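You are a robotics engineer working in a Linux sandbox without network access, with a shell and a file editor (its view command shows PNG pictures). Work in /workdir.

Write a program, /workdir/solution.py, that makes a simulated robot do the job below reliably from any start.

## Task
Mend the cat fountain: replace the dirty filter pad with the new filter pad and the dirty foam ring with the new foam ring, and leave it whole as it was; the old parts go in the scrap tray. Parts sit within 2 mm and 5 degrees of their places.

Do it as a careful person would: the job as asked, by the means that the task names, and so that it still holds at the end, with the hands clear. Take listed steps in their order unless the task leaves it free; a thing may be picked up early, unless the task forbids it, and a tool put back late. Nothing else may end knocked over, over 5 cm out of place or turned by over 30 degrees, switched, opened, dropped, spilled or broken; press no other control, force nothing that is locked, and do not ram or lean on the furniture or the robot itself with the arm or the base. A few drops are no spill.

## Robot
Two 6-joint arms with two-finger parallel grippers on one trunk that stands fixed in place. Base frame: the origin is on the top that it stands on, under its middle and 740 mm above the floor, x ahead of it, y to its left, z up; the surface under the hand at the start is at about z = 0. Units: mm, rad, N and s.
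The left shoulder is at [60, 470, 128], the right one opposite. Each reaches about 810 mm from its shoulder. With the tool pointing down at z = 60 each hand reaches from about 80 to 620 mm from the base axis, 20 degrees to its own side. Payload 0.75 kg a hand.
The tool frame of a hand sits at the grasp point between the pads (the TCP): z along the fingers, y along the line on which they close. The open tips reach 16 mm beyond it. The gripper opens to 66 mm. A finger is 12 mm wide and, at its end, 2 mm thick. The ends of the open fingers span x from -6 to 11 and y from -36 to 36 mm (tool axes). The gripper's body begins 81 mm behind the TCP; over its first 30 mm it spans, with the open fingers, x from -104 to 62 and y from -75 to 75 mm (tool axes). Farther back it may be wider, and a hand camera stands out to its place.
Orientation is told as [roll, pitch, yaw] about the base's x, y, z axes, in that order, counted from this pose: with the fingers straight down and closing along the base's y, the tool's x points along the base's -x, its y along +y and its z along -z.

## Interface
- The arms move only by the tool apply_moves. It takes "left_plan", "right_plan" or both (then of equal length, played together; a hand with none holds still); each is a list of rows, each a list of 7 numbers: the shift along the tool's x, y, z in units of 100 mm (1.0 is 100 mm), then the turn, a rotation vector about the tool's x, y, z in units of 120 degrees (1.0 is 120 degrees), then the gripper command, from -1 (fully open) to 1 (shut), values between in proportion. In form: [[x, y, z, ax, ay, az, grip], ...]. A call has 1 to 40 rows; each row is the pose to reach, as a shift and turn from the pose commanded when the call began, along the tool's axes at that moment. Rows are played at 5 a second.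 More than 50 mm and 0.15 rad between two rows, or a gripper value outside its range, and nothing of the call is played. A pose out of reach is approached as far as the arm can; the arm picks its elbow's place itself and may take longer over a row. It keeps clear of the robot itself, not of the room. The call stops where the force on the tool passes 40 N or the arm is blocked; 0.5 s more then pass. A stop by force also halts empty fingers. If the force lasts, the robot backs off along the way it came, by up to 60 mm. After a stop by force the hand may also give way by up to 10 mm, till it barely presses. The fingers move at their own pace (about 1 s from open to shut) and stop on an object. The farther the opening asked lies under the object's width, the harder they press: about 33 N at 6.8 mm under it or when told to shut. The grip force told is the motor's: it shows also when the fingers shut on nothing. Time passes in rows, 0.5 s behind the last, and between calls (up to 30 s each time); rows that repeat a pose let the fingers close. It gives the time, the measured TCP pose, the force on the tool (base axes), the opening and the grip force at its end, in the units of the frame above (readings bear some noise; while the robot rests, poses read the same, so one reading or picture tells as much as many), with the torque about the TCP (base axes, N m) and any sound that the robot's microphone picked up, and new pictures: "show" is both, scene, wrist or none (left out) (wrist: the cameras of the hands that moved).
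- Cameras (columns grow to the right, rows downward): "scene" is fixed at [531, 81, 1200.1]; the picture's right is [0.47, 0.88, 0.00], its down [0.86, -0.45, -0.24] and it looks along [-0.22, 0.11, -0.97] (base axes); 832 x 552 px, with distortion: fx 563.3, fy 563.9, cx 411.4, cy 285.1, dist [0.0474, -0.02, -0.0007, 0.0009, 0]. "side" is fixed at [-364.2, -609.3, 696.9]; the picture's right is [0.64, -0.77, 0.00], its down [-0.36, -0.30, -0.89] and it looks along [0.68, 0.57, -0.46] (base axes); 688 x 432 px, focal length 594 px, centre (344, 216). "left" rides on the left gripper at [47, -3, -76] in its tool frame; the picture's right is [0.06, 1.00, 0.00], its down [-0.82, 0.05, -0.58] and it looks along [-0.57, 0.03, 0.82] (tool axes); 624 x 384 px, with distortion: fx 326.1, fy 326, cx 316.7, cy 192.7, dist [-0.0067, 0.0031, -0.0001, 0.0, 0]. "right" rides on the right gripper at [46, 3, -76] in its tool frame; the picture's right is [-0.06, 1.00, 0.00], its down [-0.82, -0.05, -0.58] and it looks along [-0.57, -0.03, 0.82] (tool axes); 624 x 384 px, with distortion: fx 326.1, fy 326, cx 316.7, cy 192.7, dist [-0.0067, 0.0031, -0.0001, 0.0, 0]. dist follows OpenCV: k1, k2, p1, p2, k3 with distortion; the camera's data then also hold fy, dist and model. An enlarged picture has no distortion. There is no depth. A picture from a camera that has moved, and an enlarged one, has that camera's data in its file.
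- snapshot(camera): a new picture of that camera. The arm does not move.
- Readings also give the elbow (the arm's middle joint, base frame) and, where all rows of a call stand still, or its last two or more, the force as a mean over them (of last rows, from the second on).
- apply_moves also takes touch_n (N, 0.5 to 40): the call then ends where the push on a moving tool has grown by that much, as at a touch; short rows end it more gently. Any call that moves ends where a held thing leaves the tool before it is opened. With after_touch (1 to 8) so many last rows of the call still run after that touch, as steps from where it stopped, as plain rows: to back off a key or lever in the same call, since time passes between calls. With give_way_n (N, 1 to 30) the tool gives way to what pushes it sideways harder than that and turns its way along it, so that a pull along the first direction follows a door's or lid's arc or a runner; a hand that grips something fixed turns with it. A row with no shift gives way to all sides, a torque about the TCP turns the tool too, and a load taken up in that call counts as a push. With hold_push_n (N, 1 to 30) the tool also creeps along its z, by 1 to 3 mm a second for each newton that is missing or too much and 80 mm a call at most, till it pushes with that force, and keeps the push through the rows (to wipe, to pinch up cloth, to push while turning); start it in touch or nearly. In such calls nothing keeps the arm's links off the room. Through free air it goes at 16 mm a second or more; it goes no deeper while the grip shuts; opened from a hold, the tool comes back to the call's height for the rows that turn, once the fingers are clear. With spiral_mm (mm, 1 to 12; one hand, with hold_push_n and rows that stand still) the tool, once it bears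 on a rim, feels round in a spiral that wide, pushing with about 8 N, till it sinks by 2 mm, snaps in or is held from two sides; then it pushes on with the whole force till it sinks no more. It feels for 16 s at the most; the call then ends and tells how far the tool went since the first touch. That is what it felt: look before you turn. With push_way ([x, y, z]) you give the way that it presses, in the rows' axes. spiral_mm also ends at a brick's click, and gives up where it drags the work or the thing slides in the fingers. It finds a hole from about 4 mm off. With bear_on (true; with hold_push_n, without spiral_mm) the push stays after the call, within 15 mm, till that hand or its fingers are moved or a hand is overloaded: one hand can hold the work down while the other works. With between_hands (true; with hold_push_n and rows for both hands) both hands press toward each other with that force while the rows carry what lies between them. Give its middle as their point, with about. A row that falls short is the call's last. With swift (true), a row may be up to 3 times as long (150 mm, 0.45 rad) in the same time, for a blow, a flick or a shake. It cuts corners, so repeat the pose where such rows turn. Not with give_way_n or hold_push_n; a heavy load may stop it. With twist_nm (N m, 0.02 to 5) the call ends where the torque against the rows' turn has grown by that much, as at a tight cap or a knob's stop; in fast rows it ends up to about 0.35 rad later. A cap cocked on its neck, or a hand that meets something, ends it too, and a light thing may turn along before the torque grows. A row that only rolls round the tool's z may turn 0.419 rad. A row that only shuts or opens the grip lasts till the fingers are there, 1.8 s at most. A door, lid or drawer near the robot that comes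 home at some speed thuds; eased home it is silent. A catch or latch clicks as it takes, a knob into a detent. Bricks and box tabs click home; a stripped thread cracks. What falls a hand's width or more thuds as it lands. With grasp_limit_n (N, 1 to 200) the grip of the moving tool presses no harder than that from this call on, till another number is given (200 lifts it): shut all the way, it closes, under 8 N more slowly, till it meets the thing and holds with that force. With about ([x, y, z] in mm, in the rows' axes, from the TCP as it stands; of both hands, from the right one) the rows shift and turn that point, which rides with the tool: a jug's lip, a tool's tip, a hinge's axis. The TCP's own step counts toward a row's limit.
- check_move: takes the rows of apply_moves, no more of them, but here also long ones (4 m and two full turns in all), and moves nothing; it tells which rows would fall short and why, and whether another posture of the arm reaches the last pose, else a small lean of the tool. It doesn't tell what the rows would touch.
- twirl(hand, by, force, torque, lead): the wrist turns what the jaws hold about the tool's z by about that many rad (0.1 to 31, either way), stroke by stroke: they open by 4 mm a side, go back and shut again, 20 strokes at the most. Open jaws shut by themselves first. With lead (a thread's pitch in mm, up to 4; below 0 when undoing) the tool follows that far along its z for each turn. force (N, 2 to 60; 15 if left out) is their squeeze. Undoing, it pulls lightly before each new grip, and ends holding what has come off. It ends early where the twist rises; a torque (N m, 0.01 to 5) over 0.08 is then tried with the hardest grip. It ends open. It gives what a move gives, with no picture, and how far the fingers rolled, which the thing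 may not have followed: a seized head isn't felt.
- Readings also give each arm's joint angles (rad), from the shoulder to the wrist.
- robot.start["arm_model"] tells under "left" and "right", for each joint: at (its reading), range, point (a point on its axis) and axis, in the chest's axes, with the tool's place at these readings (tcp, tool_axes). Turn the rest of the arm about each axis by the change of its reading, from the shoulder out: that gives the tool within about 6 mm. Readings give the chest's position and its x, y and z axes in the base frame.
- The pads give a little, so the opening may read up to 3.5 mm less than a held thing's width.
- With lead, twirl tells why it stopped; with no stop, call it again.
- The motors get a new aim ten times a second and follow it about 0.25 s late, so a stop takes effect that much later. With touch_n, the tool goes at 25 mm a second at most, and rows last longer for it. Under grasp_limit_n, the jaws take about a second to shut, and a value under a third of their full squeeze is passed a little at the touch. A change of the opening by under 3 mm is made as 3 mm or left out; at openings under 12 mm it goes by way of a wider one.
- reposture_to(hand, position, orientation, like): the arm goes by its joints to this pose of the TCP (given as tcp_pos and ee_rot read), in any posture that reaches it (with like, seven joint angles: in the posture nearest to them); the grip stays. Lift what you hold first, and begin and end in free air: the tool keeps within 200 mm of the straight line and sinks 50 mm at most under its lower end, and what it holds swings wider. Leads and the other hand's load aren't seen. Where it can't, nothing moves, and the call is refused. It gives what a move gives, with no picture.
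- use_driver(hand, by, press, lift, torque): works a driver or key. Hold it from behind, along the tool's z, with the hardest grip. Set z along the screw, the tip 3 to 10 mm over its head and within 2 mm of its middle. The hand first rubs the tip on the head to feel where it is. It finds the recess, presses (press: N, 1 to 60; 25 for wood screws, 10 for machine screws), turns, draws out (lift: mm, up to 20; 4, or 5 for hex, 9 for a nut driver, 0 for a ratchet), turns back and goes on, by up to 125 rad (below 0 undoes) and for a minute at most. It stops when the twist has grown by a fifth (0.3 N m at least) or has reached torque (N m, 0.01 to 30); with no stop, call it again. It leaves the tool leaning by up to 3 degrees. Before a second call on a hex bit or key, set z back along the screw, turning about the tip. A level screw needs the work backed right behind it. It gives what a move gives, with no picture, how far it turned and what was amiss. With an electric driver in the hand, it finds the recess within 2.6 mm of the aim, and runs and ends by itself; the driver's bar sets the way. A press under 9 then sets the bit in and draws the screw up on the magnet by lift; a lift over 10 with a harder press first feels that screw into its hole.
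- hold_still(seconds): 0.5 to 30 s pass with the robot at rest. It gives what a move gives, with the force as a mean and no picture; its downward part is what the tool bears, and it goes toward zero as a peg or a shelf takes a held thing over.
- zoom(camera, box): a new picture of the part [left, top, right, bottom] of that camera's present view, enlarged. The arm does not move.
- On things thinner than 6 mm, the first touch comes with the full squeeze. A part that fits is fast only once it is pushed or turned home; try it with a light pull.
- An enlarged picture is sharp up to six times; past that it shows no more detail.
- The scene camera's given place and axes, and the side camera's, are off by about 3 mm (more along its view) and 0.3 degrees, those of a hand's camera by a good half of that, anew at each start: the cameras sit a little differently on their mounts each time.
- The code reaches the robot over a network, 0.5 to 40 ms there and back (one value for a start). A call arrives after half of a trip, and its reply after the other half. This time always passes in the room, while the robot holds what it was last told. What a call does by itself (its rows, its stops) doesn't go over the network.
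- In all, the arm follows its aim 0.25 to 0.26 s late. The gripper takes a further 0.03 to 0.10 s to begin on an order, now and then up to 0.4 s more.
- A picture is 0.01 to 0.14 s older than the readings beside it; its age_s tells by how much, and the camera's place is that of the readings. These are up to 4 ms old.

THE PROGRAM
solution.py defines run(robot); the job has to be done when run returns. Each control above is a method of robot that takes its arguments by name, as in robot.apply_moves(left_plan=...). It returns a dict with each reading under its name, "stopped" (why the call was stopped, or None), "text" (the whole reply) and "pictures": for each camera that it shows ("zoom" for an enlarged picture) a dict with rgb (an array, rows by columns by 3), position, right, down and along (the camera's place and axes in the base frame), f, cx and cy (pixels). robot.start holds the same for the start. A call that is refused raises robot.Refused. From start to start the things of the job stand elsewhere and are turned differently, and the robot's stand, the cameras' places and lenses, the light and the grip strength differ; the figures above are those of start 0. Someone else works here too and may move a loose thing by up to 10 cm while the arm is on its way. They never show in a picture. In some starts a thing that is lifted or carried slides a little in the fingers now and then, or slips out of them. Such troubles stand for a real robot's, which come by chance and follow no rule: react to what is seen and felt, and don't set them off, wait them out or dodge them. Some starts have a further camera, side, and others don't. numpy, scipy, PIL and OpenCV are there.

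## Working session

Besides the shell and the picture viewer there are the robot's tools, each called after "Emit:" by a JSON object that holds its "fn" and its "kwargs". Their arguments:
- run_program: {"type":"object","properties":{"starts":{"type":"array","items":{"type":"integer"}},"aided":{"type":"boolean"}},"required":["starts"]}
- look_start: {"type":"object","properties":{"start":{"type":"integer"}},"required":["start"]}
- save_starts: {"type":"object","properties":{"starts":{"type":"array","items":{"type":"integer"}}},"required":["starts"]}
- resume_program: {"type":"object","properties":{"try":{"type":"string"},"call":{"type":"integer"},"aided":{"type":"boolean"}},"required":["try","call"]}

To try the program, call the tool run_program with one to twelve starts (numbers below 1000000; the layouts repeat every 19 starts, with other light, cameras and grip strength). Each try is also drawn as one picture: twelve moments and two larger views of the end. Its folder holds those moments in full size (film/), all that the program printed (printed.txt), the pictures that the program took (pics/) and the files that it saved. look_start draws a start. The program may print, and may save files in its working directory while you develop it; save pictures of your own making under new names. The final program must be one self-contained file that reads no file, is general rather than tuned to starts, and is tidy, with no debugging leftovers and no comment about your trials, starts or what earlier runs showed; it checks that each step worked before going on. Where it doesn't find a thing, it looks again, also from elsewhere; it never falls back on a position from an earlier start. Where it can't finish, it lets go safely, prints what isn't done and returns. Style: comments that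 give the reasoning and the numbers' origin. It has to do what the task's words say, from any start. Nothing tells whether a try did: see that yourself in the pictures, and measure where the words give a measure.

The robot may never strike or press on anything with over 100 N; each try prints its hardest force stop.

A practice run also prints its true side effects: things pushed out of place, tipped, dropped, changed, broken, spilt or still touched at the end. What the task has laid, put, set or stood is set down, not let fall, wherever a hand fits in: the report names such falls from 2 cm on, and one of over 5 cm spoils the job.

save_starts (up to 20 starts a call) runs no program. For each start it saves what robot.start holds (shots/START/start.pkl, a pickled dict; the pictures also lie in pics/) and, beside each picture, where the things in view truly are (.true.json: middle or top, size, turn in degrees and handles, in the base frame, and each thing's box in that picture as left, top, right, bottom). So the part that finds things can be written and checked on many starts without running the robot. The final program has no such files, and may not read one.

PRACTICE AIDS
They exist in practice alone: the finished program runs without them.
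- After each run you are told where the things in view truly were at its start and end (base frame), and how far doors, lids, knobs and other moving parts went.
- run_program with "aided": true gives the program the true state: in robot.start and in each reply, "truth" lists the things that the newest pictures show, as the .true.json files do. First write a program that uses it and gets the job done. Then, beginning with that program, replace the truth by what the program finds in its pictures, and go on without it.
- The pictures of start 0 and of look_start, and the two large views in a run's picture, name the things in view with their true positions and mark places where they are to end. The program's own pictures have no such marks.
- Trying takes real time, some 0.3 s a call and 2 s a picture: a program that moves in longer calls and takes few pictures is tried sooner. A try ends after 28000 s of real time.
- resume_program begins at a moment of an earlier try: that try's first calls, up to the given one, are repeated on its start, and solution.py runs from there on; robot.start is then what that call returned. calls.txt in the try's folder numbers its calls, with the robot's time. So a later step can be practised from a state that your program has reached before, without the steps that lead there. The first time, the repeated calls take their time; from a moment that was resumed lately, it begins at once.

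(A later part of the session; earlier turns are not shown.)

```bash
cd /workdir && cat dev/hooks.py; cat dev/lg
```

```text
# ======== development hooks (not part of the final program)
import pickle as _pk, time as _tm, functools as _ft, traceback as _tb, os as _os
np.set_printoptions(precision=2, suppress=True, linewidth=200)
class _D:
    f = None; depth = 0; calls = 0; truth = {}; job = None; pic = 0; t0 = _tm.process_time(); time = 0; last_pic = ''
def _log(*a):
    if _D.f is None: _D.f = open('log.txt', 'w')
    print(f"{_D.calls:4d} {_D.time:6.1f} {_tm.process_time()-_D.t0:5.0f}s " + '  ' * _D.depth + ' '.join(str(x) for x in a), file=_D.f, flush=True)
def _fmt(x):
    if isinstance(x, Pose): return f"<{x.p} tilt{x.tilt/DEG:.1f} yaw{x.yaw/DEG:.1f}>" if x.R[2,2] > 0 else f"<H{x.p} lean{180-x.tilt/DEG:.1f} yaw{Pose(R=x.R@TOOL_DOWN).yaw/DEG:.0f}>"
    if isinstance(x, Thing): return x.name
    if isinstance(x, Arm): return x.side
    if isinstance(x, Sighting): return f"[{_fmt(x.pose)} share{x.share:.2f} n{x.count}]"
    if isinstance(x, (float, np.floating)): return f"{x:.2f}"
    if isinstance(x, (tuple, list)) and len(x) < 5: return '(' + ','.join(_fmt(y) for y in x) + ')'
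    if isinstance(x, View): return getattr(x, 'tag', 'view')
    if callable(x) or isinstance(x, (Model, list)) or (isinstance(x, np.ndarray) and x.size > 6): return '.'
    return str(x)
def _trace(cls, name, after=None, quiet=False):
    f = getattr(cls, name, None)
    if f is None: return
    @_ft.wraps(f)
    def g(self, *a, **k):
        if not quiet: _log(name, *[_fmt(x) for x in a])
        _D.depth += 1
        try: r = f(self, *a, **k)
        except Exception as e:
            _D.depth -= 1; _log('!!', name, type(e).__name__, e); raise
        _D.depth -= 1
        if after:
            t = after(self, r, *a, **k)
            if t: _log(name if quiet else '=', t)
        return r
    setattr(cls, name, g)
_TN = {'fountain': 'cat fountain bowl', 'new foam ring': 'foam ring', 'new filter pad': 'filter pad'}
def _true(thing):
    t = _D.truth.get(_TN.get(thing.name, thing.name))
    if not t: return ''
    c = np.array(t.get('centre', t.get('top')))
    return f"true{c} foot{t.get('foot_top_z',[0])[0]} tilt{t.get('tilt')} yaw{t['yaw']}"
_call = Link.call
def _link_call(self, control, **k):
    r = _call(self, control, **k); _D.calls += 1; _D.time = r.get('time', _D.time); _D.text = r.get('text', '')
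    for t in r.get('truth') or []:
        if 'top' in t: t = {**t, 'name': t['name'] + ' top'}
        o = _D.truth.get(t['name']); _D.truth[t['name']] = t
        held = [_TN.get(a.held.name, a.held.name) for a in (_D.job.left, _D.job.right) if a.held] if _D.job else []
        c = lambda t: np.array(t.get('centre', t.get('top')))
        if o and t['name'] not in held and (norm(c(o) - c(t)) > 1.5 or abs(wrap(o['yaw'] - t['yaw'], 360)) > 2):
            _log('TRUTH', t['name'], c(o), o['yaw'], '->', c(t), t['yaw'], 'tilt', t.get('tilt'))
    if r.get('stopped'): _log('STOPPED', r['stopped'])
    if r.get('sound'): _log('SOUND', r['sound'])
    return r
Link.call = _link_call
_vinit = View.__init__
def _view_init(self, *a):
    _vinit(self, *a); _D.pic += 1; self.tag = f"v{_D.pic:03d}"; _D.last_pic = self.tag
View.__init__ = _view_init
_search = search
def search(view, model, guess, doubt, *a, **k):
    r = _search(view, model, guess, doubt, *a, **k)
    _log('search', view.tag, _fmt(r), 'd', r.pose.p - guess.p)
    _D.n = getattr(_D, 'n', 0) + 1
    _os.makedirs('v', exist_ok=True)
    if not getattr(view, 'saved', False):
        view.saved = True; cv2.imwrite(f'v/{view.tag}.png', view.rgb[..., ::-1])
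    slim = lambda s: dict(outline=s.outline, circles=s.circles, walls=s.walls, marks=s.marks, period=s.period, thickness=s.thickness)
    pp = lambda p: (p.p, p.R)
    _D.recs = getattr(_D, 'recs', [])
    with open('searches.pkl', 'ab') as f:
        _pk.dump(dict(tag=view.tag, cam=pp(view.camera), focal=view.focal, centre=view.centre, dist=view.dist, hidden=cv2.imencode('.png', view.hidden)[1], joints=view.joints,
                      bodies=[(slim(s), pp(p)) for s, p in model.bodies], others=[(slim(s), pp(p)) for s, p in model.others], guess=pp(guess), doubt=doubt, a=a, k=k, pose=pp(r.pose), share=r.share, count=r.count), f)
    return r
_support = support
def support(*a):
    r = _support(*a); _log('SUPPORT', _fmt(r)); return r
def _off(arm, goal): return f"off{arm.pose().p-goal.p} {turn_vector(arm.pose().R@goal.R.T)/DEG} F{arm.reading('force')} w{arm.reading('width')}"
_trace(Arm, 'along', lambda s, r, c, *a, **k: f"{_fmt(c[-1])} {_off(s, c[-1])}", quiet=True)
_follow = Arm.follow
def _fol(self, poses, *a, **k):
    q0, a0 = self.joints(), self.aim
    try: return _follow(self, poses, *a, **k)
    finally:
        with open('joints.pkl', 'ab') as f: _pk.dump(dict(call=_D.calls, side=self.side, q0=q0, aim0=a0, want=self.calibration.joints(poses[-1]), aim=self.aim, q=self.joints(), rows=len(poses), path=np.array([self.calibration.joints(p) for p in poses]), F=self.reading('force'), held=self.held and self.held.name, lead=dict(self.lead), a=a, k=k), f)
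Arm.follow = _fol
_tc = Arm.take_command
def _take(self, aim):
    p, t = self.pose(), _D.time; _tc(self, aim); _log('SYNC', self.pose().p - p.p, turn_vector(self.pose().R @ p.R.T) / DEG, round(_D.time - t, 1))
Arm.take_command = _take
_trace(Arm, 'set_fingers', lambda s, r, *a, **k: f"{a} -> {r} gf{s.reading('gripper_force')}", quiet=True)
_trace(Calibration, 'add', lambda s, r, q, seen, t, h: f"{r} {_fmt(seen)} label{t.label} cost{s.cost:.0f} n{len(s.records)} place{s.places.get(t.label)}", quiet=True)
_trace(World, 'sight', lambda s, r, arm, thing, *a, **k: f"{r} {_fmt(thing.pose)} {_true(thing)}")
_fused = fused
def fused(s, g, d):
    s = list(s); r = _fused(s, g, d); s and _log('GAUGE', [_fmt(x) for x in s], _fmt(r), 'dz', round(r.p[2] - g.p[2], 2)); return r
_trace(World, 'gauge', lambda s, r, arm, thing, *a, **k: f"{_fmt(thing.pose)} {_true(thing)}")
_trace(World, 'discover', lambda s, r, view, thing, *a, **k: f"{r} {_fmt(thing.pose)} {_true(thing)}")
_trace(World, 'trace', lambda s, r, view, thing, *a, **k: f"{r} {_fmt(thing.pose)} {_true(thing)}")
_trace(Arm, 'can_follow', lambda s, r, *a, **k: '' if r else 'REJECT ' + _D.text[:150], quiet=True)
_trace(Job, 'check_grip', lambda s, r, arm: f"grip pinch{arm.grip.at(arm.held.pinch)-PINCH} axis{arm.grip.R[:,2]/DEG} {_true(arm.held)}")
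_trace(Job, 'lower', lambda s, r, *a, **k: _fmt(r))
for _n in [n for n, v in vars(Job).items() if callable(v) and n not in ('__init__', 'check_grip', 'lower', 'travel', 'viewpoints', 'places', 'seat_for', 'survey', 'grips', 'routes', 'views', 'other', 'high_pose', 'free_points', 'tray_points', 'undone', 'sites')]: _trace(Job, _n)
_recover = Job.recover
def _rec(self, reason):
    _D.rec = getattr(_D, 'rec', 0) + 1
    if _D.rec < 6:
        for cam in ('scene', 'left'):
            r = self.link.call('snapshot', camera=cam); cv2.imwrite(f'rec{_D.rec}_{cam}.png', r['pictures'][cam]['rgb'][..., ::-1])
    return _recover(self, reason)
Job.recover = _rec
_jinit = Job.__init__
def _job_init(self, robot): _D.job = self; _jinit(self, robot)
Job.__init__ = _job_init
# ---- checkpoints
_G = globals()
_SHARED = {id(v): k for k, v in list(_G.items()) if isinstance(v, (Shape, type)) and (isinstance(v, Shape) or v.__module__ == Job.__module__)}
class _Pickler(_pk.Pickler):
    def persistent_id(self, o):
        if o is _D.robot: return 'robot'
        return _SHARED.get(id(o))
class _Unpickler(_pk.Unpickler):
    def persistent_load(self, k): return _D.robot if k == 'robot' else _G[k]
def _save():
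    _os.makedirs('ck', exist_ok=True)
    link = _D.job.link; keep = link.readings
    link.readings = {k: v for k, v in keep.items() if k not in ('pictures', 'truth')}
    with open(f'ck/{_D.calls}.pkl', 'wb') as f: _Pickler(f).dump((_D.job, _D.calls, _D.truth, next(_labels)))
    link.readings = keep
def _load(path):
    global _labels
    with open(f'/workdir/runs/{path}', 'rb') as f: _D.job, _D.calls, _D.truth, n = _Unpickler(f).load()
    _labels = itertools.count(n + 1)
    return _D.job
for _n in ('insist', 'thread', 'put_down', 'trace'):
    def _wrap(f):
        def g(self, *a, **k): _save(); return f(self, *a, **k)
        return g
    setattr(Job, _n, _wrap(getattr(Job, _n)))
def _shot(name, *cams):
    for cam in cams or ('left',):
        r = _D.job.link.call('snapshot', camera=cam); cv2.imwrite(f'{name}_{cam}.png', r['pictures'][cam]['rgb'][..., ::-1])
_run = run
def run(robot):
    _D.truth.update({t['name']: t for t in robot.start.get('truth') or [] if 'top' not in t})
    _D.robot = robot
    try: _G.get('experiment', _run)(robot)
    except Exception:
        _log(_tb.format_exc()); print(_tb.format_exc().splitlines()[-1][-120:])
    print('calls', _D.calls, 'time', round(_D.time), 'cpu', round(_tm.process_time() - _D.t0))
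#!/bin/sh
# lg run from to [pattern to drop]
awk -v a=$2 -v b=$3 '$1>=a && $1<=b' /workdir/runs/$1*/log.txt | grep -v -E "${4:-^$}" | sed -E 's/^ *([0-9]+) +[0-9.]+ +[0-9]+s/\1/; s/  */ /g; s/\[ /[/g; s/ \]/]/g' | cut -c1-200
```

```bash
cd /workdir && cat src/50_table.py src/55_world.py
```

```text
# ---------------------------------------------------------------- the table

def disc(radius):
    return cv2.getStructuringElement(cv2.MORPH_ELLIPSE, (2 * int(radius) + 1,) * 2)


def is_table(red, green, blue):
    """Neither the bowl's turquoise nor the dirty parts' brown."""
    return is_green(red, green, blue) & (green > np.maximum(red, blue))


def is_tray(red, green, blue):
    return (red > 1.8 * np.maximum(green, blue)) & (red > 35)


class Table:
    """A map of the top in cells of 5 mm: where it has been seen bare, and how high things stand on it."""

    CELL = 5.0
    CORNER = np.array([-200.0, -700.0])

    def __init__(self, shoulders):
        self.points = np.stack(np.mgrid[-200:760:self.CELL, -700:900:self.CELL, 0:1], -1)[:, :, 0]
        self.bare = np.zeros(self.points.shape[:2], bool)
        self.open = np.zeros_like(self.bare)        # bare from above; a hand's camera also sees under the leaflet
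        self.light = np.zeros_like(self.bare)       # seen from above as something else, but not as the black robot
        self.fixed = np.zeros(self.bare.shape, np.float32)
        # The trunk with its foot, and each arm's base with its plate, as (middle, radius, height).
        stands = [((0, 0), 55, 110), ((0, 0), 30, 600)]
        stands += [(shoulder, *size) for shoulder in shoulders for size in ((100, 25), (65, 200))]
        for middle, radius, height in stands:
            self.fixed = np.maximum(self.fixed, height * (self.distances(middle) < radius), dtype=np.float32)

    def distances(self, point):
        return np.linalg.norm(self.points[..., :2] - np.asarray(point)[:2], axis=-1)

    def cells(self, points):
        index = np.round((np.asarray(points)[..., :2] - self.CORNER) / self.CELL).astype(int)
        index = np.clip(index, 0, np.array(self.bare.shape) - 1)
        return index[..., 0], index[..., 1]

    def colours(self, view, z=0.0):
        """The picture laid flat on the level z: red, green, blue, and where it shows anything."""
        points = self.points + z * UP
        pixels = view.project(points)
        rays = points - view.camera.p
        steep = -rays[..., 2] > 0.45 * np.linalg.norm(rays, axis=-1)
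        shown = view.shows(pixels) & steep & (rays @ view.camera.R[:, 2] > 0)
        return (*np.moveaxis(view.sample(cv2.blur(view.rgb, (3, 3)), pixels).astype(float), -1, 0), shown)

    def take_in(self, view):
        red, green, blue, shown = self.colours(view)
        bare = cv2.morphologyEx((is_table(red, green, blue) & shown).astype(np.uint8), cv2.MORPH_OPEN, disc(2)) > 0
        self.bare |= bare
        if view.joints is None:
            self.open |= bare
            self.light |= shown & (red + green + blue > 220)

    def lies_under(self, thing):
        under = np.zeros(self.bare.shape, np.uint8)
        under[self.cells(thing.pose.carry(thing.shape.skin))] = 1
        under = cv2.dilate(under, disc(4)) > 0
        self.bare |= under
        self.open |= under

    def block(self, point):
        """Something unknown was met here."""
        self.fixed = np.maximum(self.fixed, 40 * (self.distances(point) < 30), dtype=np.float32)

    def heights(self, things, margin):
        """How high things stand, each grown sideways by margin mm."""
        # A large light patch ahead is the leaflet: it leans back, rising by 1.8 mm a mm to 265.
        patch = (self.light & ~self.open & (self.points[..., 0] > 150)).astype(np.uint8)
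        patch = cv2.morphologyEx(patch, cv2.MORPH_CLOSE, disc(3))
        patch = cv2.dilate(patch & cv2.dilate(cv2.erode(patch, disc(6)), disc(10)), disc(1))
        heights = np.maximum(self.fixed, patch * np.minimum(1.8 * self.CELL * np.cumsum(patch, axis=0), 270),
                             dtype=np.float32)
        for thing in things:
            points = thing.pose.carry(thing.shape.skin)
            np.maximum.at(heights, self.cells(points), points[:, 2])
        return cv2.dilate(heights, disc(margin / self.CELL))

    def clearance(self, points, heights):
        """The least height of these points above what stands beneath them."""
        return float((points[:, 2] - heights[self.cells(points)]).min())

    def room(self, things):
        """For each cell, the radius of the bare circle round it."""
        free = self.bare & (self.heights(things, 0) == 0)
        for thing in things:
            free[self.cells(thing.pose.carry(thing.shape.skin))] = False
        return self.CELL * cv2.distanceTransform(np.pad(free, 1).astype(np.uint8), cv2.DIST_L2, 5)[1:-1, 1:-1]

    def tray_in(self, view):
        """A first guess at the tray's pose from the largest red patch."""
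        red, green, blue, shown = self.colours(view, 20)
        patch = (shown & is_tray(red, green, blue)).astype(np.uint8)
        outlines = cv2.findContours(patch, cv2.RETR_EXTERNAL, cv2.CHAIN_APPROX_NONE)[0]
        largest = max(outlines, key=cv2.contourArea, default=None)
        if largest is None or cv2.contourArea(largest) * self.CELL ** 2 < 0.4 * 250 * 170:
            return None
        corners = cv2.boxPoints(cv2.minAreaRect(largest))[:, ::-1] * self.CELL + self.CORNER
        side = max(corners[1] - corners[0], corners[2] - corners[1], key=norm)
        return standing(corners.mean(0), 0, math.atan2(side[1], side[0]))

    def strangers(self, view, things):
        """The middles of patches where the top was bare and now is not, and that neither these things nor the black
        robot explain. The ring, the smallest, covers 50 cells."""
        red, green, blue, shown = self.colours(view)
        covered, eye = np.zeros(shown.shape, np.uint8), view.camera.p
        for thing in things:
            rays = thing.pose.carry(thing.shape.skin) - eye
            covered[self.cells(eye - rays * eye[2] / rays[:, 2:])] = 1
        patch = shown & self.open & ~is_table(red, green, blue) & (np.maximum(red, blue) > 75)
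        patch &= cv2.dilate(covered, disc(3)) == 0
        _, _, sizes, middles = cv2.connectedComponentsWithStats(patch.astype(np.uint8))
        return list(self.CORNER + self.CELL * middles[1:, ::-1][sizes[1:, cv2.CC_STAT_AREA] > 20])

    def tiles(self, view):
        """The size and the middles of tiles so small that within one a thing's image only shifts."""
        size = 0.1 * view.camera.p[2]
        return size, np.stack(np.mgrid[-150:700:size, -600:900:size, 0:1], -1).reshape(-1, 3)


# ---------------------------------------------------------------- what is known of the things

SEEN = 0.57     # the least share of its edges that a thing shows when it is there; look-alikes stay under it
FEW = 40        # fewer edge points than this prove nothing


def is_found(seen):
    return seen.share > SEEN and seen.count > FEW


def triangulated(views, model, pose, doubt, reach=0):
    """The pose on which pictures from different sides agree, if it lies within reach mm of this one."""
    if reach:
        sightings = [search(view, model, pose, 2 * doubt, reach) for view in views]
        pose = fused(filter(is_found, sightings), pose, 2 * doubt)
    return fused(filter(is_found, [fit(view, model, pose, doubt, 2.5) for view in views]), pose, doubt)


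def support(views, model, pose):
    """How well all these pictures together bear the pose out. A look-alike fits from one side only."""
    shown = [len(model.visible_edges(view, pose)[0]) for view in views]
    found = [fit(view, model, pose, spread(0.5, 0.5, 0.5, 1), 0.8).count for view in views]
    return Sighting(pose, sum(found) / max(sum(shown), 1), sum(found) if sorted(found)[-2] > FEW / 2 else 0)


def is_solid(view, shape, pose):
    """In a grainy picture, edges turn up anywhere. A real part also hides the table or the tray behind it."""
    colours = view.sample(cv2.blur(view.rgb, (3, 3)), view.project(pose.carry(shape.skin))).astype(float).T
    return (is_table(*colours) | is_tray(*colours)).mean() < 0.6


def attitudes(tilts, step):
    """Axes that are tilted by these angles, to all sides, about step apart (degrees)."""
    sides = [np.arange(0, 1, 1 / max(1, round(360 * math.sin(tilt * DEG) / step))) for tilt in tilts]
    return [turn(tilt * DEG * heading(2 * math.pi * side)) for tilt, ring in zip(tilts, sides) for side in ring]


def likeliest(view, model, poses, tile, keep):
    """Slides the model's image over a tile round each of these poses, and gives the best few that differ."""
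    found = []
    for pose in poses:
        middle = pose.at(model.middle)
        if view.shows(view.project(middle), -0.5 * tile * view.scale(middle)):
            for spin in np.arange(3 if model.period else 1) / 3 * model.period:
                spun = pose.spun(spin)
                for score, ray in slid(view, model, spun, 0.75 * tile, 1):
                    there = view.camera.p + ray * (middle[2] - view.camera.p[2]) / min(ray[2], -0.05)
                    found.append((score, spun.moved(there - middle)))
    best = []
    for _, pose in sorted(found, key=lambda item: -item[0]):
        if len(best) < keep and all(norm(pose.at(50) - other.at(50)) > 15 for other in best):
            best.append(pose)
    return best


class World:
    def __init__(self, link, shoulders):
        self.link, self.table = link, Table(shoulders)
        self.bowl, self.tray = Thing("fountain", BOWL), Thing("scrap tray", tray_shape(), spread(2, 10, 3))
        self.old_ring, self.new_ring = ring_part("dirty foam ring", True), ring_part("new foam ring", False)
        self.old_pad, self.new_pad = pad_part("dirty filter pad", True), pad_part("new filter pad", False)
        self.cage = Part("pump cage", CAGE, 11.7, (47, 24), (TUBE_TOP - 35, 43), foot_hold=(6, 60))
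        self.holder = Part("filter holder", holder_shape(), 64, (24, 27), (TUBE_TOP, 80))
        self.dome = Part("steel dome", DOME, 74, (41, 28), (TUBE_TOP - 28, 80))
        self.flower = Part("flower spout", flower_shape(), 122, (23, 52), (TUBE_TOP,), foot_hold=(6, 23), notched=True)
        self.stack = [self.old_ring, self.cage, self.holder, self.old_pad, self.dome, self.flower]  # bottom first
        self.mended = [self.new_ring, self.cage, self.holder, self.new_pad, self.dome, self.flower]
        self.parts = self.stack + [self.new_ring, self.new_pad]

    # ------------------------------------------------------------ where things are

    def things(self, but=None):
        """All that has a known place; a part that is held or lost has none."""
        return [thing for thing in [self.bowl, self.tray] + self.parts if thing.pose and thing is not but]

    def heights(self, margin, but=None):
        return self.table.heights(self.things(but), margin)

    def in_tray(self, point, margin=0):
        return bool(self.tray.pose) and all(np.abs(self.tray.pose.inverse().carry(point)[:2]) < TRAY_HALF - margin)

    def level(self, thing, point):
        """The height of the thing's foot when it stands properly at this point."""
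        if thing in self.stack:
            return thing.seat
        return TRAY_FLOOR if thing in self.parts and self.in_tray(point) else 0.0

    def stands(self, part):
        """It stands on the table itself."""
        return bool(part.pose) and part not in self.stack and part.pose.tilt < 3 * DEG and abs(part.pose.p[2]) < 3

    def sits(self, part, pose=None):
        """It is within the 2 mm that are asked for; tube and seat then hold it upright within 4 degrees. The pad alone
        has more play than that, so 0.4 mm are kept for the error of measuring it. Under the dome, the tube's own place
        is known only to 1 mm."""
        pose = pose or part.pose
        limit = 3 if self.dome in self.stack else 1.6 if part is self.new_pad else 2
        return (part in self.stack and abs(pose.p[2] - part.seat) < 1.6 and pose.tilt < 8 * DEG
                and apart(pose.at(part.pinch), self.bowl.pose.p) < limit)

    def is_scrapped(self, part):
        """All of it is inside the tray's rim."""
        return bool(part.pose) and all(self.in_tray(point) for point in part.pose.carry(part.shape.skin[::7]))

    def showing(self):
        """The fountain's parts from the top down, as far as any shows: the dome and the holder cover the rest."""
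        parts = []
        for part in self.stack[::-1]:
            parts.append(part)
            if part in (self.dome, self.holder):
                break
        return parts

    def top(self):
        return self.stack[-1] if self.stack else self.bowl

    def fountain(self):
        """The bowl and the parts that show in it, as one body."""
        return [(BOWL, Pose())] + [(part.shape, Pose().raised(part.seat)) for part in self.showing()]

    def around(self, point, but=(), arm=None):
        """The (shape, pose) of all that may hide a thing at this point."""
        covered = [part for part in self.stack if part not in self.showing()]
        others = [(thing.shape, thing.pose) for thing in self.things()
                  if thing not in (self.tray, *covered, *but) and apart(thing.pose.p, point) < 200]
        return others + ([(arm.held.shape, arm.pose() * arm.grip)] if arm and arm.held else [])

    def model(self, thing, arm=None):
        return Model([(thing.shape, Pose())], self.around(thing.pose.p, [thing], arm))

    def stand(self, thing, xy, yaw):
        """Enters the thing as upright at xy. The fountain takes its parts along."""
        pose = standing(xy, self.level(thing, np.r_[xy[:2], 0]), yaw)
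        if thing.pose:
            pose = thing.turned_like(pose, thing.pose)
        for part in self.stack if thing is self.bowl else ():
            part.pose = part.pose.moved(pose.p - thing.pose.p) if part.pose else pose.raised(part.seat)
        thing.pose = pose

    def lose(self, part, last_pose):
        if part in self.stack:
            self.stack.remove(part)
        part.pose, part.lost_at = None, last_pose
        part.touched()

    # ------------------------------------------------------------ measuring from a hand

    def enter(self, arm, view, thing, seen, height):
        """Hands a sighting to the arm's calibration. If it does not fit, the thing has been moved; if it does not
        fit as a moved thing either, it does not stand upright at that height."""
        for _ in range(2):
            if arm.calibration.add(view.joints, seen, thing, height):
                for known in self.things():
                    if arm.has_measured(known):
                        self.stand(known, arm.calibration.places[known.label], known.pose.yaw)
                arm.placed(view)
                return True
            thing.touched()
        return False

    def sight(self, arm, thing, reach=12, view=None):
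        """Looks from the hand for the thing, within reach mm of its known place. Tells whether it is there."""
        view = view or arm.look()
        doubt, depths = spread(4, 2, 1.2), (0,)
        if len(arm.calibration.records) == 0:       # the hand may be 25 mm and 6 degrees from where it is read
            doubt, depths, reach = spread(15, 10, 6), (-15, 0, 15), 45
        elif len(arm.calibration.records) < 3 or thing.pose.tilt > DEG:
            doubt, depths, reach = spread(6, 5, 3), (-6, 0, 6), max(reach, 20)
        if thing is self.bowl or thing in self.stack:
            model = Model(self.fountain(), self.around(self.bowl.pose.p, [self.bowl] + self.stack, arm))
            seen = search(view, model, self.bowl.pose, doubt, reach, depths, spins=3)
            measured = is_found(seen) and self.sight_bowl(arm, view, model, seen.pose)
            if thing is self.bowl or len(self.model(thing, arm).visible_edges(view, thing.pose)[0]) < 2 * FEW:
                return measured             # from some places the hand sees the bowl, but not down into it
            return self.sight_inside(arm, view, thing)
        seen = search(view, self.model(thing, arm), thing.pose, doubt, reach, depths, spins=3)
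        if not is_found(seen) or not thing.looks_right(view, seen.pose):
            return False
        if seen.pose.tilt < 15 * DEG and self.enter(arm, view, thing, seen, self.level(thing, seen.pose.p)):
            self.stand(thing, thing.pose.p, seen.pose.yaw)
        else:       # one picture tells the distance badly, but a fallen part that nearly touches the table lies on it
            gap, ray = seen.pose.carry(thing.shape.skin)[:, 2].min(), seen.pose.p - view.camera.p
            thing.pose = seen.pose.moved(-ray * gap / ray[2]) if gap < 5 else seen.pose
            thing.touched()
        return True

    def sight_bowl(self, arm, view, fountain, foot):
        """The parts may each sit 1 mm off the tube's axis, so the largest body that shows is fitted by itself."""
        body, height = (DOME, self.dome.seat) if self.dome in self.stack else (BOWL, 0)
        covers = [(shape, foot * place) for shape, place in fountain.bodies if shape is not body]
        seen = fit(view, Model([(body, Pose())], covers + fountain.others), foot * Pose().raised(height),
                   spread(2, 2, 1.5), blur=2.5)
        return is_found(seen) and self.enter(arm, view, self.bowl, seen, height)

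    def sight_inside(self, arm, view, part):
        """Measures the fountain's topmost part by itself."""
        scope = (spread(1.5, 0.3, 0.3), 4) if self.sits(part) else (spread(4, 4, 3), 14, (0, -6, 6))
        seen = search(view, self.model(part, arm), part.pose, *scope, spins=3)
        if is_found(seen):
            self.place_inside(part, seen.pose)
        return is_found(seen)

    def place_inside(self, part, pose):
        if self.sits(part, pose):
            self.stand(part, pose.at(part.pinch), pose.yaw)
        else:
            part.pose = pose

    def gauge(self, arm, part, views):
        """How high does the part really sit? One picture tells that only to 3 mm, several from different sides to
        under 1."""
        views, reach = [arm.placed(view) for view in views], 0 if self.sits(part) else 14
        self.place_inside(part, triangulated(views, self.model(part), part.pose, spread(3, 4, 4), reach))

    # ------------------------------------------------------------ finding things

    def scene(self):
        view = self.link.picture("scene")
        self.table.take_in(view)
        return view

    def close_up(self, view, point, radius):
        """The scene enlarged round this point: three halves as wide as high, and sharp up to six times."""
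        if view.joints is not None:
            return view
        half = max((radius + 25) * view.scale(point), view.height / 10) * np.array([1.5, 1.0])
        middle = np.clip(view.project(point), half, [view.width, view.height] - half)
        return self.link.enlarged("scene", np.r_[middle - half, middle + half].tolist())

    def missing(self, scene):
        """The things in whose place the table shows, farther in than the camera's error of 11 mm explains."""
        bare = is_table(*np.moveaxis(cv2.blur(scene.rgb, (3, 3)).astype(float), -1, 0))
        depth = cv2.distanceTransform(bare.astype(np.uint8), cv2.DIST_L2, 5)
        for thing in self.things():
            pixels = scene.project(thing.pose.carry(thing.shape.skin))
            pixels = pixels[scene.shows(pixels)]
            if thing not in self.stack and not thing.blends_in and len(pixels) > 20:
                if (scene.sample(depth, pixels) > 11 * scene.scale(thing.pose.p)).mean() > 0.04:
                    yield thing

    def is_taken(self, point, thing):
        """Another thing is known to be there, and the picture shows that one."""
        return any(apart(other.pose.p, point) < other.shape.radius for other in self.things(but=thing)
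                   if other is not self.tray and other not in self.stack)

    def discover(self, view, thing):
        """Searches the picture for the thing, standing upright, and enters its place. Tells whether it is there."""
        model = Model(self.fountain() if thing is self.bowl else [(thing.shape, Pose())])
        if thing is self.tray:
            guesses = [guess for guess in [self.table.tray_in(view)] if guess]
        else:
            tile, points = self.table.tiles(view)
            poses = [Pose(point) for point in points if not thing.pose or apart(point, thing.pose.p) < 250]
            guesses = [guess for guess in likeliest(view, model, poses, tile, 8) if not self.is_taken(guess.p, thing)]
        for guess in guesses[:4]:
            close = self.close_up(view, guess.at(model.middle), thing.shape.radius)
            seen = search(close, model, guess, spread(8, 3, 0.5), 20, spins=4, tries=5)
            if is_found(seen) and thing.looks_right(close, seen.pose):
                thing.touched()
                self.stand(thing, seen.pose.p, seen.pose.yaw)
                self.table.lies_under(thing)
                return True
        return False

    def resting_poses(self, part, points, tilts):
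        """The part at these tilts over these points: on the table, on what stands there, and on the tube."""
        heights, middle = self.heights(0), part.shape.height / 2 * UP
        for axes in attitudes(tilts, 12 if part.shape.radius > 50 else 20):
            skin = (part.shape.skin[::5] - middle) @ axes.T
            for point in points:
                table, top = -skin[:, 2].min(), -self.table.clearance(skin + point, heights)
                for z in (table, top) if top > table + 10 else (table,):
                    yield Pose(point + z * UP - axes @ middle, axes)
            if axes[2, 2] > math.cos(25 * DEG):
                for z in np.arange(part.seat, TUBE_TOP, 10):
                    yield Pose(self.bowl.pose.at(z) + middle - axes @ middle, axes)

    def suspects(self, view, part, tilts, site, radius):
        """Poses within radius of the site at which the picture may show the fallen part, the best first."""
        tile, points = self.table.tiles(view)
        poses = self.resting_poses(part, [point for point in points if apart(point, site) < radius], tilts)
        bodies = [(part.shape, Pose())]
        sightings = [search(view, Model(bodies, self.around(guess.p)), guess, spread(8, 8, 8, 20), 15, (-8, 0, 8), 2)
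                     for guess in likeliest(view, Model(bodies), poses, tile, 8)]
        return [seen.pose for seen in sorted(sightings, key=lambda seen: -seen.merit)
                if is_found(seen) and part.looks_right(view, seen.pose) and is_solid(view, part.shape, seen.pose)]

    def trace(self, views, part, site, radius):
        """Searches pictures of one site for a fallen part, and enters its pose. Tells whether it is there."""
        best = Sighting(None)
        for tilts, view in itertools.product(part.falls(), views):
            for suspect in self.suspects(view, part, tilts, site, radius)[:3]:
                model = Model([(part.shape, Pose())], self.around(suspect.p))
                seen = support(views, model, triangulated(views, model, suspect, spread(4, 4, 4), 12))
                if is_found(seen) and seen.merit > best.merit and seen.pose.carry(part.shape.skin)[:, 2].min() > -6:
                    best = seen
            if best.share > 0.82:
                break
        if best.pose:
            part.pose = part.turned_like(best.pose, part.lost_at)
            if apart(part.pose.at(part.pinch), self.bowl.pose.p) < 12 and part.pose.p[2] < TUBE_TOP:
                self.stack.append(part)
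        return bool(best.pose)
```

```bash
cd /workdir && for s in 5055 5021 5048; do echo "=== $s"; grep -n -E "steel dome" runs/050_start$s/log.txt | sed -E 's/  */ /g' | cut -c1-170 | head -20; done
```

```text
=== 5055
156: 99 139.8 16s insist . steel dome
157: 99 139.8 16s park steel dome
158: 99 139.8 16s fetch left steel dome
159: 99 139.8 16s take_over left steel dome
161: 99 139.8 16s pick left steel dome .
162: 99 139.8 16s locate left steel dome
165: 103 146.7 16s sight left steel dome 20 v029
173: 107 151.7 16s sight left steel dome
193: 121 169.9 17s lift left steel dome -1.07
219: 139 195.8 17s sight left steel dome
1055: 636 878.5 40s insist . steel dome
1056: 636 878.5 40s install steel dome
1057: 636 878.5 40s fetch left steel dome .
1058: 636 878.5 40s take_over left steel dome
1060: 636 878.5 40s pick left steel dome .
1061: 636 878.5 40s locate left steel dome
1064: 640 885.1 40s sight left steel dome 20 v106
1071: 644 891.0 40s sight left steel dome
1090: 658 907.5 40s lift left steel dome -0.47
1095: 660 909.5 40s thread steel dome
=== 5021
157: 100 133.2 12s insist . steel dome
158: 100 133.2 12s park steel dome
159: 100 133.2 12s fetch left steel dome
160: 100 133.2 12s take_over left steel dome
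162: 100 133.2 12s pick left steel dome .
163: 100 133.2 12s locate left steel dome
166: 104 139.4 13s sight left steel dome 20 v029
174: 108 144.7 13s sight left steel dome
190: 118 158.3 13s lift left steel dome -0.95
216: 136 185.0 14s sight left steel dome
1037: 627 828.4 35s insist . steel dome
1038: 627 828.4 35s install steel dome
1039: 627 828.4 35s fetch left steel dome .
1040: 627 828.4 35s take_over left steel dome
1042: 627 828.4 35s pick left steel dome .
1043: 627 828.4 35s locate left steel dome
1046: 631 837.5 35s sight left steel dome 20 v106
1053: 635 842.5 35s sight left steel dome
1069: 646 855.6 35s lift left steel dome 0.94
1074: 648 857.5 36s thread steel dome
=== 5048
155: 98 137.6 17s insist . steel dome
156: 98 137.6 17s park steel dome
157: 98 137.6 17s fetch left steel dome
158: 98 137.6 17s take_over left steel dome
160: 98 137.6 17s pick left steel dome .
161: 98 137.6 17s locate left steel dome
164: 102 143.8 17s sight left steel dome 20 v029
172: 106 149.0 18s sight left steel dome
191: 119 165.3 18s lift left steel dome -1.09
216: 136 190.7 19s sight left steel dome
1030: 619 845.4 41s insist . steel dome
1031: 619 845.4 41s install steel dome
1032: 619 845.4 41s fetch left steel dome .
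1033: 619 845.4 41s take_over left steel dome
1035: 619 845.4 41s pick left steel dome .
1036: 619 845.4 41s locate left steel dome
1039: 623 854.1 41s sight left steel dome 20 v106
1046: 627 859.7 42s sight left steel dome
1063: 639 874.2 42s lift left steel dome 0.54
1068: 641 876.2 42s thread steel dome
```

```bash
cd /workdir && dev/lg 050_start5055 99 141 'search|add |SYNC' | cut -c1-190; echo ......; dev/lg 050_start5055 636 700 'search|add |SYNC' | cut -c1-190
```

```text
99 = True <[94.65 169.5 0.] tilt0.0 yaw-112.2> true[97. 174. 17.] foot0.0 tilt0 yaw158.0
99 insist . steel dome
99 park steel dome
99 fetch left steel dome
99 take_over left steel dome
99 rest right
99 pick left steel dome .
99 locate left steel dome
102 along <H[222.91 175.15 222.4] lean0.0 yaw-61> off[0.22 0.37 -0.36] [-0.09 -0.05 -0.12] F[-4.5 6.7 -5.2] w65.5
103 sight left steel dome 20 v029
103 = True <[244.07 134.12 74.] tilt0.0 yaw16.6> true[246. 139. 98.] foot74.0 tilt0 yaw-74.0
104 set_fingers (50.0,) -> 49.9 gf0.1
107 along <H[245.27 131.92 174.] lean0.0 yaw-61> off[1.32 -0.3 -0.33] [-0.07 -0.01 0.04] F[1.3 -1. 3.9] w49.9
107 sight left steel dome
108 = True <[243.88 134.43 74.] tilt0.0 yaw16.6> true[246. 139. 98.] foot74.0 tilt0 yaw-74.0
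109 along <H[245.08 132.23 174.] lean0.0 yaw-61> off[0.28 -0.22 -2.1] [0.2 0.04 0.05] F[4.9 -8.2 2.4] w49.9
110 along <H[245.08 132.23 174.] lean0.0 yaw-61> off[-0.42 -0.8 -0.43] [0.07 0.36 0.12] F[0.5 -0.5 -5.1] w49.9
111 along <H[245.08 132.23 174.] lean0.0 yaw-61> off[-0.71 0.3 -1.42] [0.18 0.29 0.06] F[7.1 -10.7 3.6] w49.9
112 along <H[245.08 132.23 174.] lean0.0 yaw-61> off[0.28 -0.51 -0.11] [-0.01 0.05 0.12] F[-0.1 -0.7 -6.3] w49.9
112 lower left <H[245.08 132.23 123.] lean0.0 yaw-61> [0. 0. 1.]
113 along <H[245.08 132.23 169.89] lean0.0 yaw-61> off[0.08 0.38 1.11] [0.05 -0.05 0.1] F[6.1 -9.7 3.1] w49.9
114 along <H[245.08 132.23 165.89] lean0.0 yaw-61> off[-0.03 -0.13 1.9] [-0.01 0.05 -0.25] F[-0.7 1.1 2.6] w49.9
115 along <H[245.08 132.23 161.89] lean0.0 yaw-61> off[0.16 -0.66 2.22] [-0.12 -0.34 0.13] F[0.6 -0.7 4.4] w49.9
116 along <H[245.08 132.23 155.89] lean0.0 yaw-61> off[-0.15 1.22 -1.6] [-0.06 -0.1 0.16] F[0.5 -2.3 4.] w49.9
117 along <H[245.08 132.23 146.89] lean0.0 yaw-61> off[-0.18 0.08 -0.51] [-0.21 -0.04 -0.22] F[0.8 -0.5 5.1] w49.9
118 along <H[245.08 132.23 133.39] lean0.0 yaw-61> off[-1. 1.22 0.8] [-0.03 -0.26 -0.26] F[-0.3 -0.6 5.4] w49.9
119 along <H[245.08 132.23 125.] lean0.0 yaw-61> off[0.07 0.49 -0.33] [0.02 -0.01 0.12] F[-1.1 0.8 3.2] w49.9
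120 along <H[245.08 132.23 123.] lean0.0 yaw-61> off[-0.25 -0.52 -0.24] [-0.04 0.09 0.22] F[-0.3 -0.3 3.6] w49.9
120 = 0.00
121 set_fingers (0, 15.0) -> 27.0 gf12.8
121 lift left steel dome -1.07
122 along <H[245.34 131.91 199.74] lean0.3 yaw-61> off[0.67 0.81 -3.35] [0.39 0.03 -0.01] F[0. -1.1 -8.] w25.7
122 check_grip left
123 = grip pinch[-0.92 0.12 -1.1] axis[0.71 0.02 -57.29] true[248. 139. 172.] foot148.0 tilt0 yaw-83.0
123 put_down left .
126 along <H[366.43 314.14 107.88] lean0.7 yaw-27> off[-0.42 -0.1 0.28] [0.04 0.18 -0.2] F[0.7 -0.9 3.2] w25.7
126 review
127 check_grip left
128 = grip pinch[-1.01 0.12 -1.12] axis[0.59 0.07 -57.29] true[366. 320. 84.] foot60.0 tilt0 yaw-49.0
128 lower left <H[366.33 314.17 45.86] lean0.6 yaw-27>
129 along <H[366.33 314.17 104.15] lean0.6 yaw-27> off[-0.13 0.23 -0.2] [0.09 0.16 -0.11] F[1.9 -1.3 3.6] w25.7
130 along <H[366.33 314.17 100.15] lean0.6 yaw-27> off[0.66 -0.1 0.3] [0.13 0.26 -0.] F[1.7 -1.1 2.9] w25.7
131 along <H[366.33 314.17 96.15] lean0.6 yaw-27> off[0.34 -1.54 1.2] [-0.2 -0.15 -0.02] F[0.9 0.3 3.] w25.7
132 along <H[366.33 314.17 90.15] lean0.6 yaw-27> off[-0.57 -0.59 -0.11] [-0.16 -0.31 0.24] F[1.5 -1.6 3.5] w25.7
133 along <H[366.33 314.17 81.15] lean0.6 yaw-27> off[0.21 -0.06 -0.63] [0. 0.07 0.21] F[-0.2 -1.5 2.8] w25.7
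134 along <H[366.33 314.17 67.65] lean0.6 yaw-27> off[-0.03 0.74 -0.55] [-0.04 0.03 0.17] F[1.1 -0.7 2.1] w25.7
135 along <H[366.33 314.17 52.65] lean0.6 yaw-27> off[-0.36 0.41 0.64] [0.04 -0.01 0.01] F[1. 0.4 3.3] w25.7
136 along <H[366.33 314.17 47.86] lean0.6 yaw-27> off[-0.88 -1.03 1.53] [-0.02 -0.11 -0.23] F[2. 0.7 3.4] w25.7
137 along <H[366.33 314.17 45.86] lean0.6 yaw-27> off[-0.59 -1.05 1.73] [-0.08 -0.21 -0.18] F[1.7 -0.7 11.9] w25.7
137 = 0.00
137 let_go left <[365. 315. 0.] tilt0.0 yaw50.7> 45
138 set_fingers (50.0,) -> 49.7 gf0.2
139 along <H[365.64 312.92 92.58] lean0.4 yaw-27> off[0.62 1.08 -1.25] [-0.08 0.17 0.03] F[0.2 -0.3 -6.9] w49.7
139 sight left steel dome
140 = True <[364.19 314.28 0.] tilt0.0 yaw50.7> true[366. 319. 24.] foot0.0 tilt0 yaw-49.0
140 insist . dirty filter pad
140 scrap dirty filter pad
140 fetch left dirty filter pad
140 take_over left dirty filter pad
140 rest right
140 pick left dirty filter pad .
140 locate left dirty filter pad
......
636 sight left new filter pad 20 v105
636 = True <[243.19 134.41 67.5] tilt0.0 yaw-74.1> true[246. 139. 78.] foot67.0 tilt0 yaw-14.0
636 gauge left new filter pad (v104,v105)
636 GAUGE ['[<[242.72 134.19 68.36] tilt0.3 yaw-74.0> share0.90 n476]', '[<[243.25 134.52 68.12] tilt0.2 yaw-74.1> share0.91 n490]'] <[243.07 134.3 67.74] tilt0.5 yaw-74.0> dz 0.24
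636 = <[242.97 134.4 67.5] tilt0.0 yaw-74.0> true[246. 139. 78.] foot67.0 tilt0 yaw-14.0
636 insist . steel dome
636 install steel dome
636 fetch left steel dome .
636 take_over left steel dome
636 rest right
636 pick left steel dome .
636 locate left steel dome
639 along <H[323.16 336.62 148.69] lean0.0 yaw-27> off[0.53 0.74 1.26] [0.02 -0.38 -0.09] F[9.6 -5.3 1.7] w64.2
640 sight left steel dome 20 v106
640 = True <[363.89 314.47 0.] tilt0.0 yaw50.7> true[366. 319. 24.] foot0.0 tilt0 yaw-49.0
641 set_fingers (50.0,) -> 49.4 gf0.2
644 along <H[366.12 313.33 84.] lean0.0 yaw-27> off[-0.07 -0.71 0.94] [-0.09 -0.02 0.18] F[1. 1. 5.6] w49.4
644 sight left steel dome
645 = True <[363.89 314.54 0.] tilt0.0 yaw50.7> true[366. 319. 24.] foot0.0 tilt0 yaw-49.0
646 along <H[366.12 313.4 84.] lean0.0 yaw-27> off[0.92 -0.01 -0.26] [-0.05 -0.09 -0.11] F[1.6 -0.8 4.9] w49.4
647 along <H[366.12 313.4 84.] lean0.0 yaw-27> off[-0.07 0.6 -0.85] [0.12 0.02 -0.16] F[8.9 -3.5 -1.7] w49.4
648 along <H[366.12 313.4 84.] lean0.0 yaw-27> off[-0.96 -0.9 -0.65] [0.12 0.01 0.3] F[1.9 0.8 -5.1] w49.4
649 along <H[366.12 313.4 84.] lean0.0 yaw-27> off[-0.76 -0.7 -0.35] [0.12 0.01 0.3] F[-0.6 -0.8 -5.] w49.4
650 along <H[366.12 313.4 84.] lean0.0 yaw-27> off[0.12 0.51 -0.17] [-0.18 0.04 -0.22] F[0.8 -0.7 -5.6] w49.4
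650 lower left <H[366.12 313.4 49.] lean0.0 yaw-27> [0. 0. 1.]
651 along <H[366.12 313.4 79.83] lean0.0 yaw-27> off[-0.78 0.99 0.11] [-0.09 -0.01 0.05] F[-2.4 1. 1.4] w49.4
652 along <H[366.12 313.4 75.83] lean0.0 yaw-27> off[0.01 0.75 0.31] [-0.14 -0.11 0.04] F[1.1 -0.3 4.8] w49.4
653 along <H[366.12 313.4 71.83] lean0.0 yaw-27> off[-0. 0.53 0.61] [-0.15 -0.11 0.03] F[1.4 -0.4 4.7] w49.4
654 along <H[366.12 313.4 65.83] lean0.0 yaw-27> off[0.58 0.19 0.1] [-0.11 0. 0.01] F[-0.8 0.3 4.4] w49.4
655 along <H[366.12 313.4 56.83] lean0.0 yaw-27> off[-0.14 0.02 -0.59] [-0.02 -0.04 -0.02] F[-0.1 0. 4.8] w49.4
656 along <H[366.12 313.4 51.] lean0.0 yaw-27> off[0.14 -0.83 0.14] [-0.19 -0.22 0.02] F[2.3 -0.6 5.1] w49.4
657 along <H[366.12 313.4 49.] lean0.0 yaw-27> off[0.14 -0.43 -0.47] [-0.04 0.09 0.08] F[-0.1 0.1 4.2] w49.4
657 = 0.00
658 set_fingers (0, 15.0) -> 25.7 gf13.3
658 lift left steel dome -0.47
659 along <H[366.33 313.32 71.93] lean0.2 yaw-27> off[-1.61 0.03 -3.21] [0.34 0.6 0.08] F[2. -0.3 -9.] w25.7
659 check_grip left
660 = grip pinch[0.33 0.11 -2.27] axis[0.44 -0.04 -57.29] true[364. 320. 46.] foot21.0 tilt0 yaw-49.0
660 thread steel dome
663 along <H[245.07 131.91 196.71] lean0.4 yaw-61> off[0.42 1.83 -3.09] [0.47 0.32 0.44] F[-4.9 9.8 -5.9] w25.7
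663 review
664 check_grip left
665 = grip pinch[0.43 0.1 -2.37] axis[0.46 0.02 -57.29] true[247. 141. 171.] foot145.0 tilt1 yaw-83.0
665 lower left <H[245.12 131.82 161.6] lean0.5 yaw-61>
666 along <H[245.12 131.82 189.62] lean0.5 yaw-61> off[-0.25 -0.71 0.31] [0.18 0.21 -0.32] F[0.9 -0.6 2.] w25.7
667 along <H[245.12 131.82 185.62] lean0.5 yaw-61> off[0.25 -0.12 0.21] [0.11 0.11 -0.22] F[4.4 -8.2 1.6] w25.7
668 along <H[245.12 131.82 181.62] lean0.5 yaw-61> off[-0.45 -0.33 0.62] [0.01 -0.08 -0.13] F[5.2 -7.8 1.3] w25.7
669 along <H[245.12 131.82 175.62] lean0.5 yaw-61> off[0.64 -0.14 0.91] [0.05 0.08 0.14] F[-0.9 -0.7 2.6] w25.7
670 along <H[245.12 131.82 166.62] lean0.5 yaw-61> off[0.12 -0.47 -0.18] [-0.12 -0.08 0.22] F[-0.1 -0.9 3.3] w25.7
671 along <H[245.12 131.82 162.62] lean0.5 yaw-61> off[-0.27 0.82 -0.57] [0.27 -0.18 -0.2] F[0.5 -1.4 2.5] w25.7
672 along <H[245.12 131.82 161.6] lean0.5 yaw-61> off[0.71 -0.19 -0.86] [-0.09 -0.12 -0.2] F[-3. 2.6 0.2] w25.7
672 = 0.00
673 along <H[245.12 131.82 161.6] lean0.5 yaw-61> off[-0.19 -0.68 -0.17] [0.05 0.09 -0.31] F[-5.3 8.2 -6.2] w25.7
674 along <H[245.12 131.82 161.6] lean0.5 yaw-61> off[-0.78 0.52 -2.86] [0.36 0.01 0.08] F[6.1 -10.3 0.8] w25.7
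675 along <H[245.12 131.82 161.6] lean0.5 yaw-61> off[0.82 0.92 -0.76] [0.31 -0.02 0.09] F[-2.2 1. -7.8] w25.7
676 along <H[245.12 131.82 161.6] lean0.5 yaw-61> off[-0.69 -0.58 -0.77] [0.03 0.01 -0.2] F[2.8 -3.2 -4.6] w25.7
677 along <H[245.12 131.82 161.6] lean0.5 yaw-61> off[0.1 -0.57 -0.38] [-0.08 0.21 -0.08] F[1.6 -4.8 -4.3] w25.7
678 along <H[245.12 131.82 161.6] lean0.5 yaw-61> off[-0.39 -0.98 -0.27] [-0.05 0.03 -0.03] F[6.5 -8.7 -2.] w25.7
678 lower left <H[245.12 131.82 131.6] lean0.5 yaw-61>
679 along <H[245.12 131.82 157.34] lean0.5 yaw-61> off[0.61 -0.08 3.4] [-0.12 -0.07 0.08] F[4.4 -9.1 0.7] w25.7
680 along <H[245.12 131.82 153.34] lean0.5 yaw-61> off[-0.5 0.9 -0.3] [-0.13 -0.07 0.06] F[0.7 -2.1 3.3] w25.7
681 along <H[245.12 131.82 149.34] lean0.5 yaw-61> off[-0.21 0.89 -0.3] [-0.13 -0.07 0.04] F[0.1 -0.2 2.5] w25.7
682 along <H[245.12 131.82 143.34] lean0.5 yaw-61> off[-0.33 0.37 0.4] [-0.23 -0.12 0.02] F[1.3 -0.4 3.2] w25.7
683 along <H[245.12 131.82 134.34] lean0.5 yaw-61> off[0.05 0.05 -0.6] [0.22 0.15 0.] F[-1.8 1.3 0.6] w25.7
684 along <H[245.12 131.82 131.6] lean0.5 yaw-61> off[-0.06 0.14 0.23] [0.21 0.15 -0.] F[0.4 -2.1 2.3] w25.7
684 = 0.00
684 lower left <H[245.12 131.82 121.9] lean0.5 yaw-61>
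685 along <H[245.12 131.82 127.83] lean0.5 yaw-61> off[-0.37 0.82 -0.9] [0.01 0.04 0.09] F[1.5 -2.1 3.4] w25.7
686 along <H[245.12 131.82 123.83] lean0.5 yaw-61> off[0.12 0.11 0.1] [0.11 0.1 0.08] F[0.5 -0.5 4.6] w25.7
687 along <H[245.12 131.82 121.9] lean0.5 yaw-61> off[0.01 0.01 0.33] [0.11 0.1 0.08] F[0.9 -0.9 2.8] w25.7
687 = 0.00
687 check_grip left
688 = grip pinch[0.38 0.15 -2.39] axis[0.34 0.04 -57.29] true[246. 139. 99.] foot75.0 tilt0 yaw-83.0
688 let_go left <[243.77 134.47 74.] tilt0.0 yaw16.6> 51.00
689 set_fingers (50.0,) -> 49.7 gf0.0
690 along <H[244.73 131.83 173.02] lean0.6 yaw-61> off[0.72 -0.76 0.2] [0.12 0.02 0.12] F[0.1 -0.7 -6.5] w49.7
690 inspect steel dome
690 locate left steel dome 0.96
693 along <H[198. 140.66 222.4] lean0.0 yaw-6> off[0.86 1.19 2.76] [-0.39 -0.1 0.03] F[0.4 0.2 -5.3] w49.7
694 sight left steel dome 20 v112
694 = True <[243.31 134.64 74.] tilt0.0 yaw16.6> true[246. 139. 98.] foot74.0 tilt0 yaw-83.0
694 locate left steel dome -0.96
697 along <H[264.81 175.51 222.4] lean0.0 yaw-116> off[0.08 -0.93 -0.21] [-0.04 -0.14 -0.06] F[-2.7 4.4 -1.5] w49.7
698 sight left steel dome 20 v113
698 = True <[243.66 134.83 74.] tilt0.0 yaw16.6> true[246. 139. 98.] foot74.0 tilt0 yaw-83.0
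698 gauge left steel dome (v112,v113)
698 GAUGE ['[<[243.12 134.57 74.41] tilt0.3 yaw16.6> share0.92 n194]', '[<[243.69 134.77 74.48] tilt0.1 yaw16.6> share0.88 n188]'] <[243.45 134.59 74.11] tilt0.1 yaw17.1> dz 0.11
698 = <[243.46 134.67 74.] tilt0.0 yaw16.6> true[246. 139. 98.] foot74.0 tilt0 yaw-83.0
698 insist . flower spout
698 install flower spout
698 fetch left flower spout .
698 take_over left flower spout
698 rest right
698 pick left flower spout .
698 locate left flower spout
```

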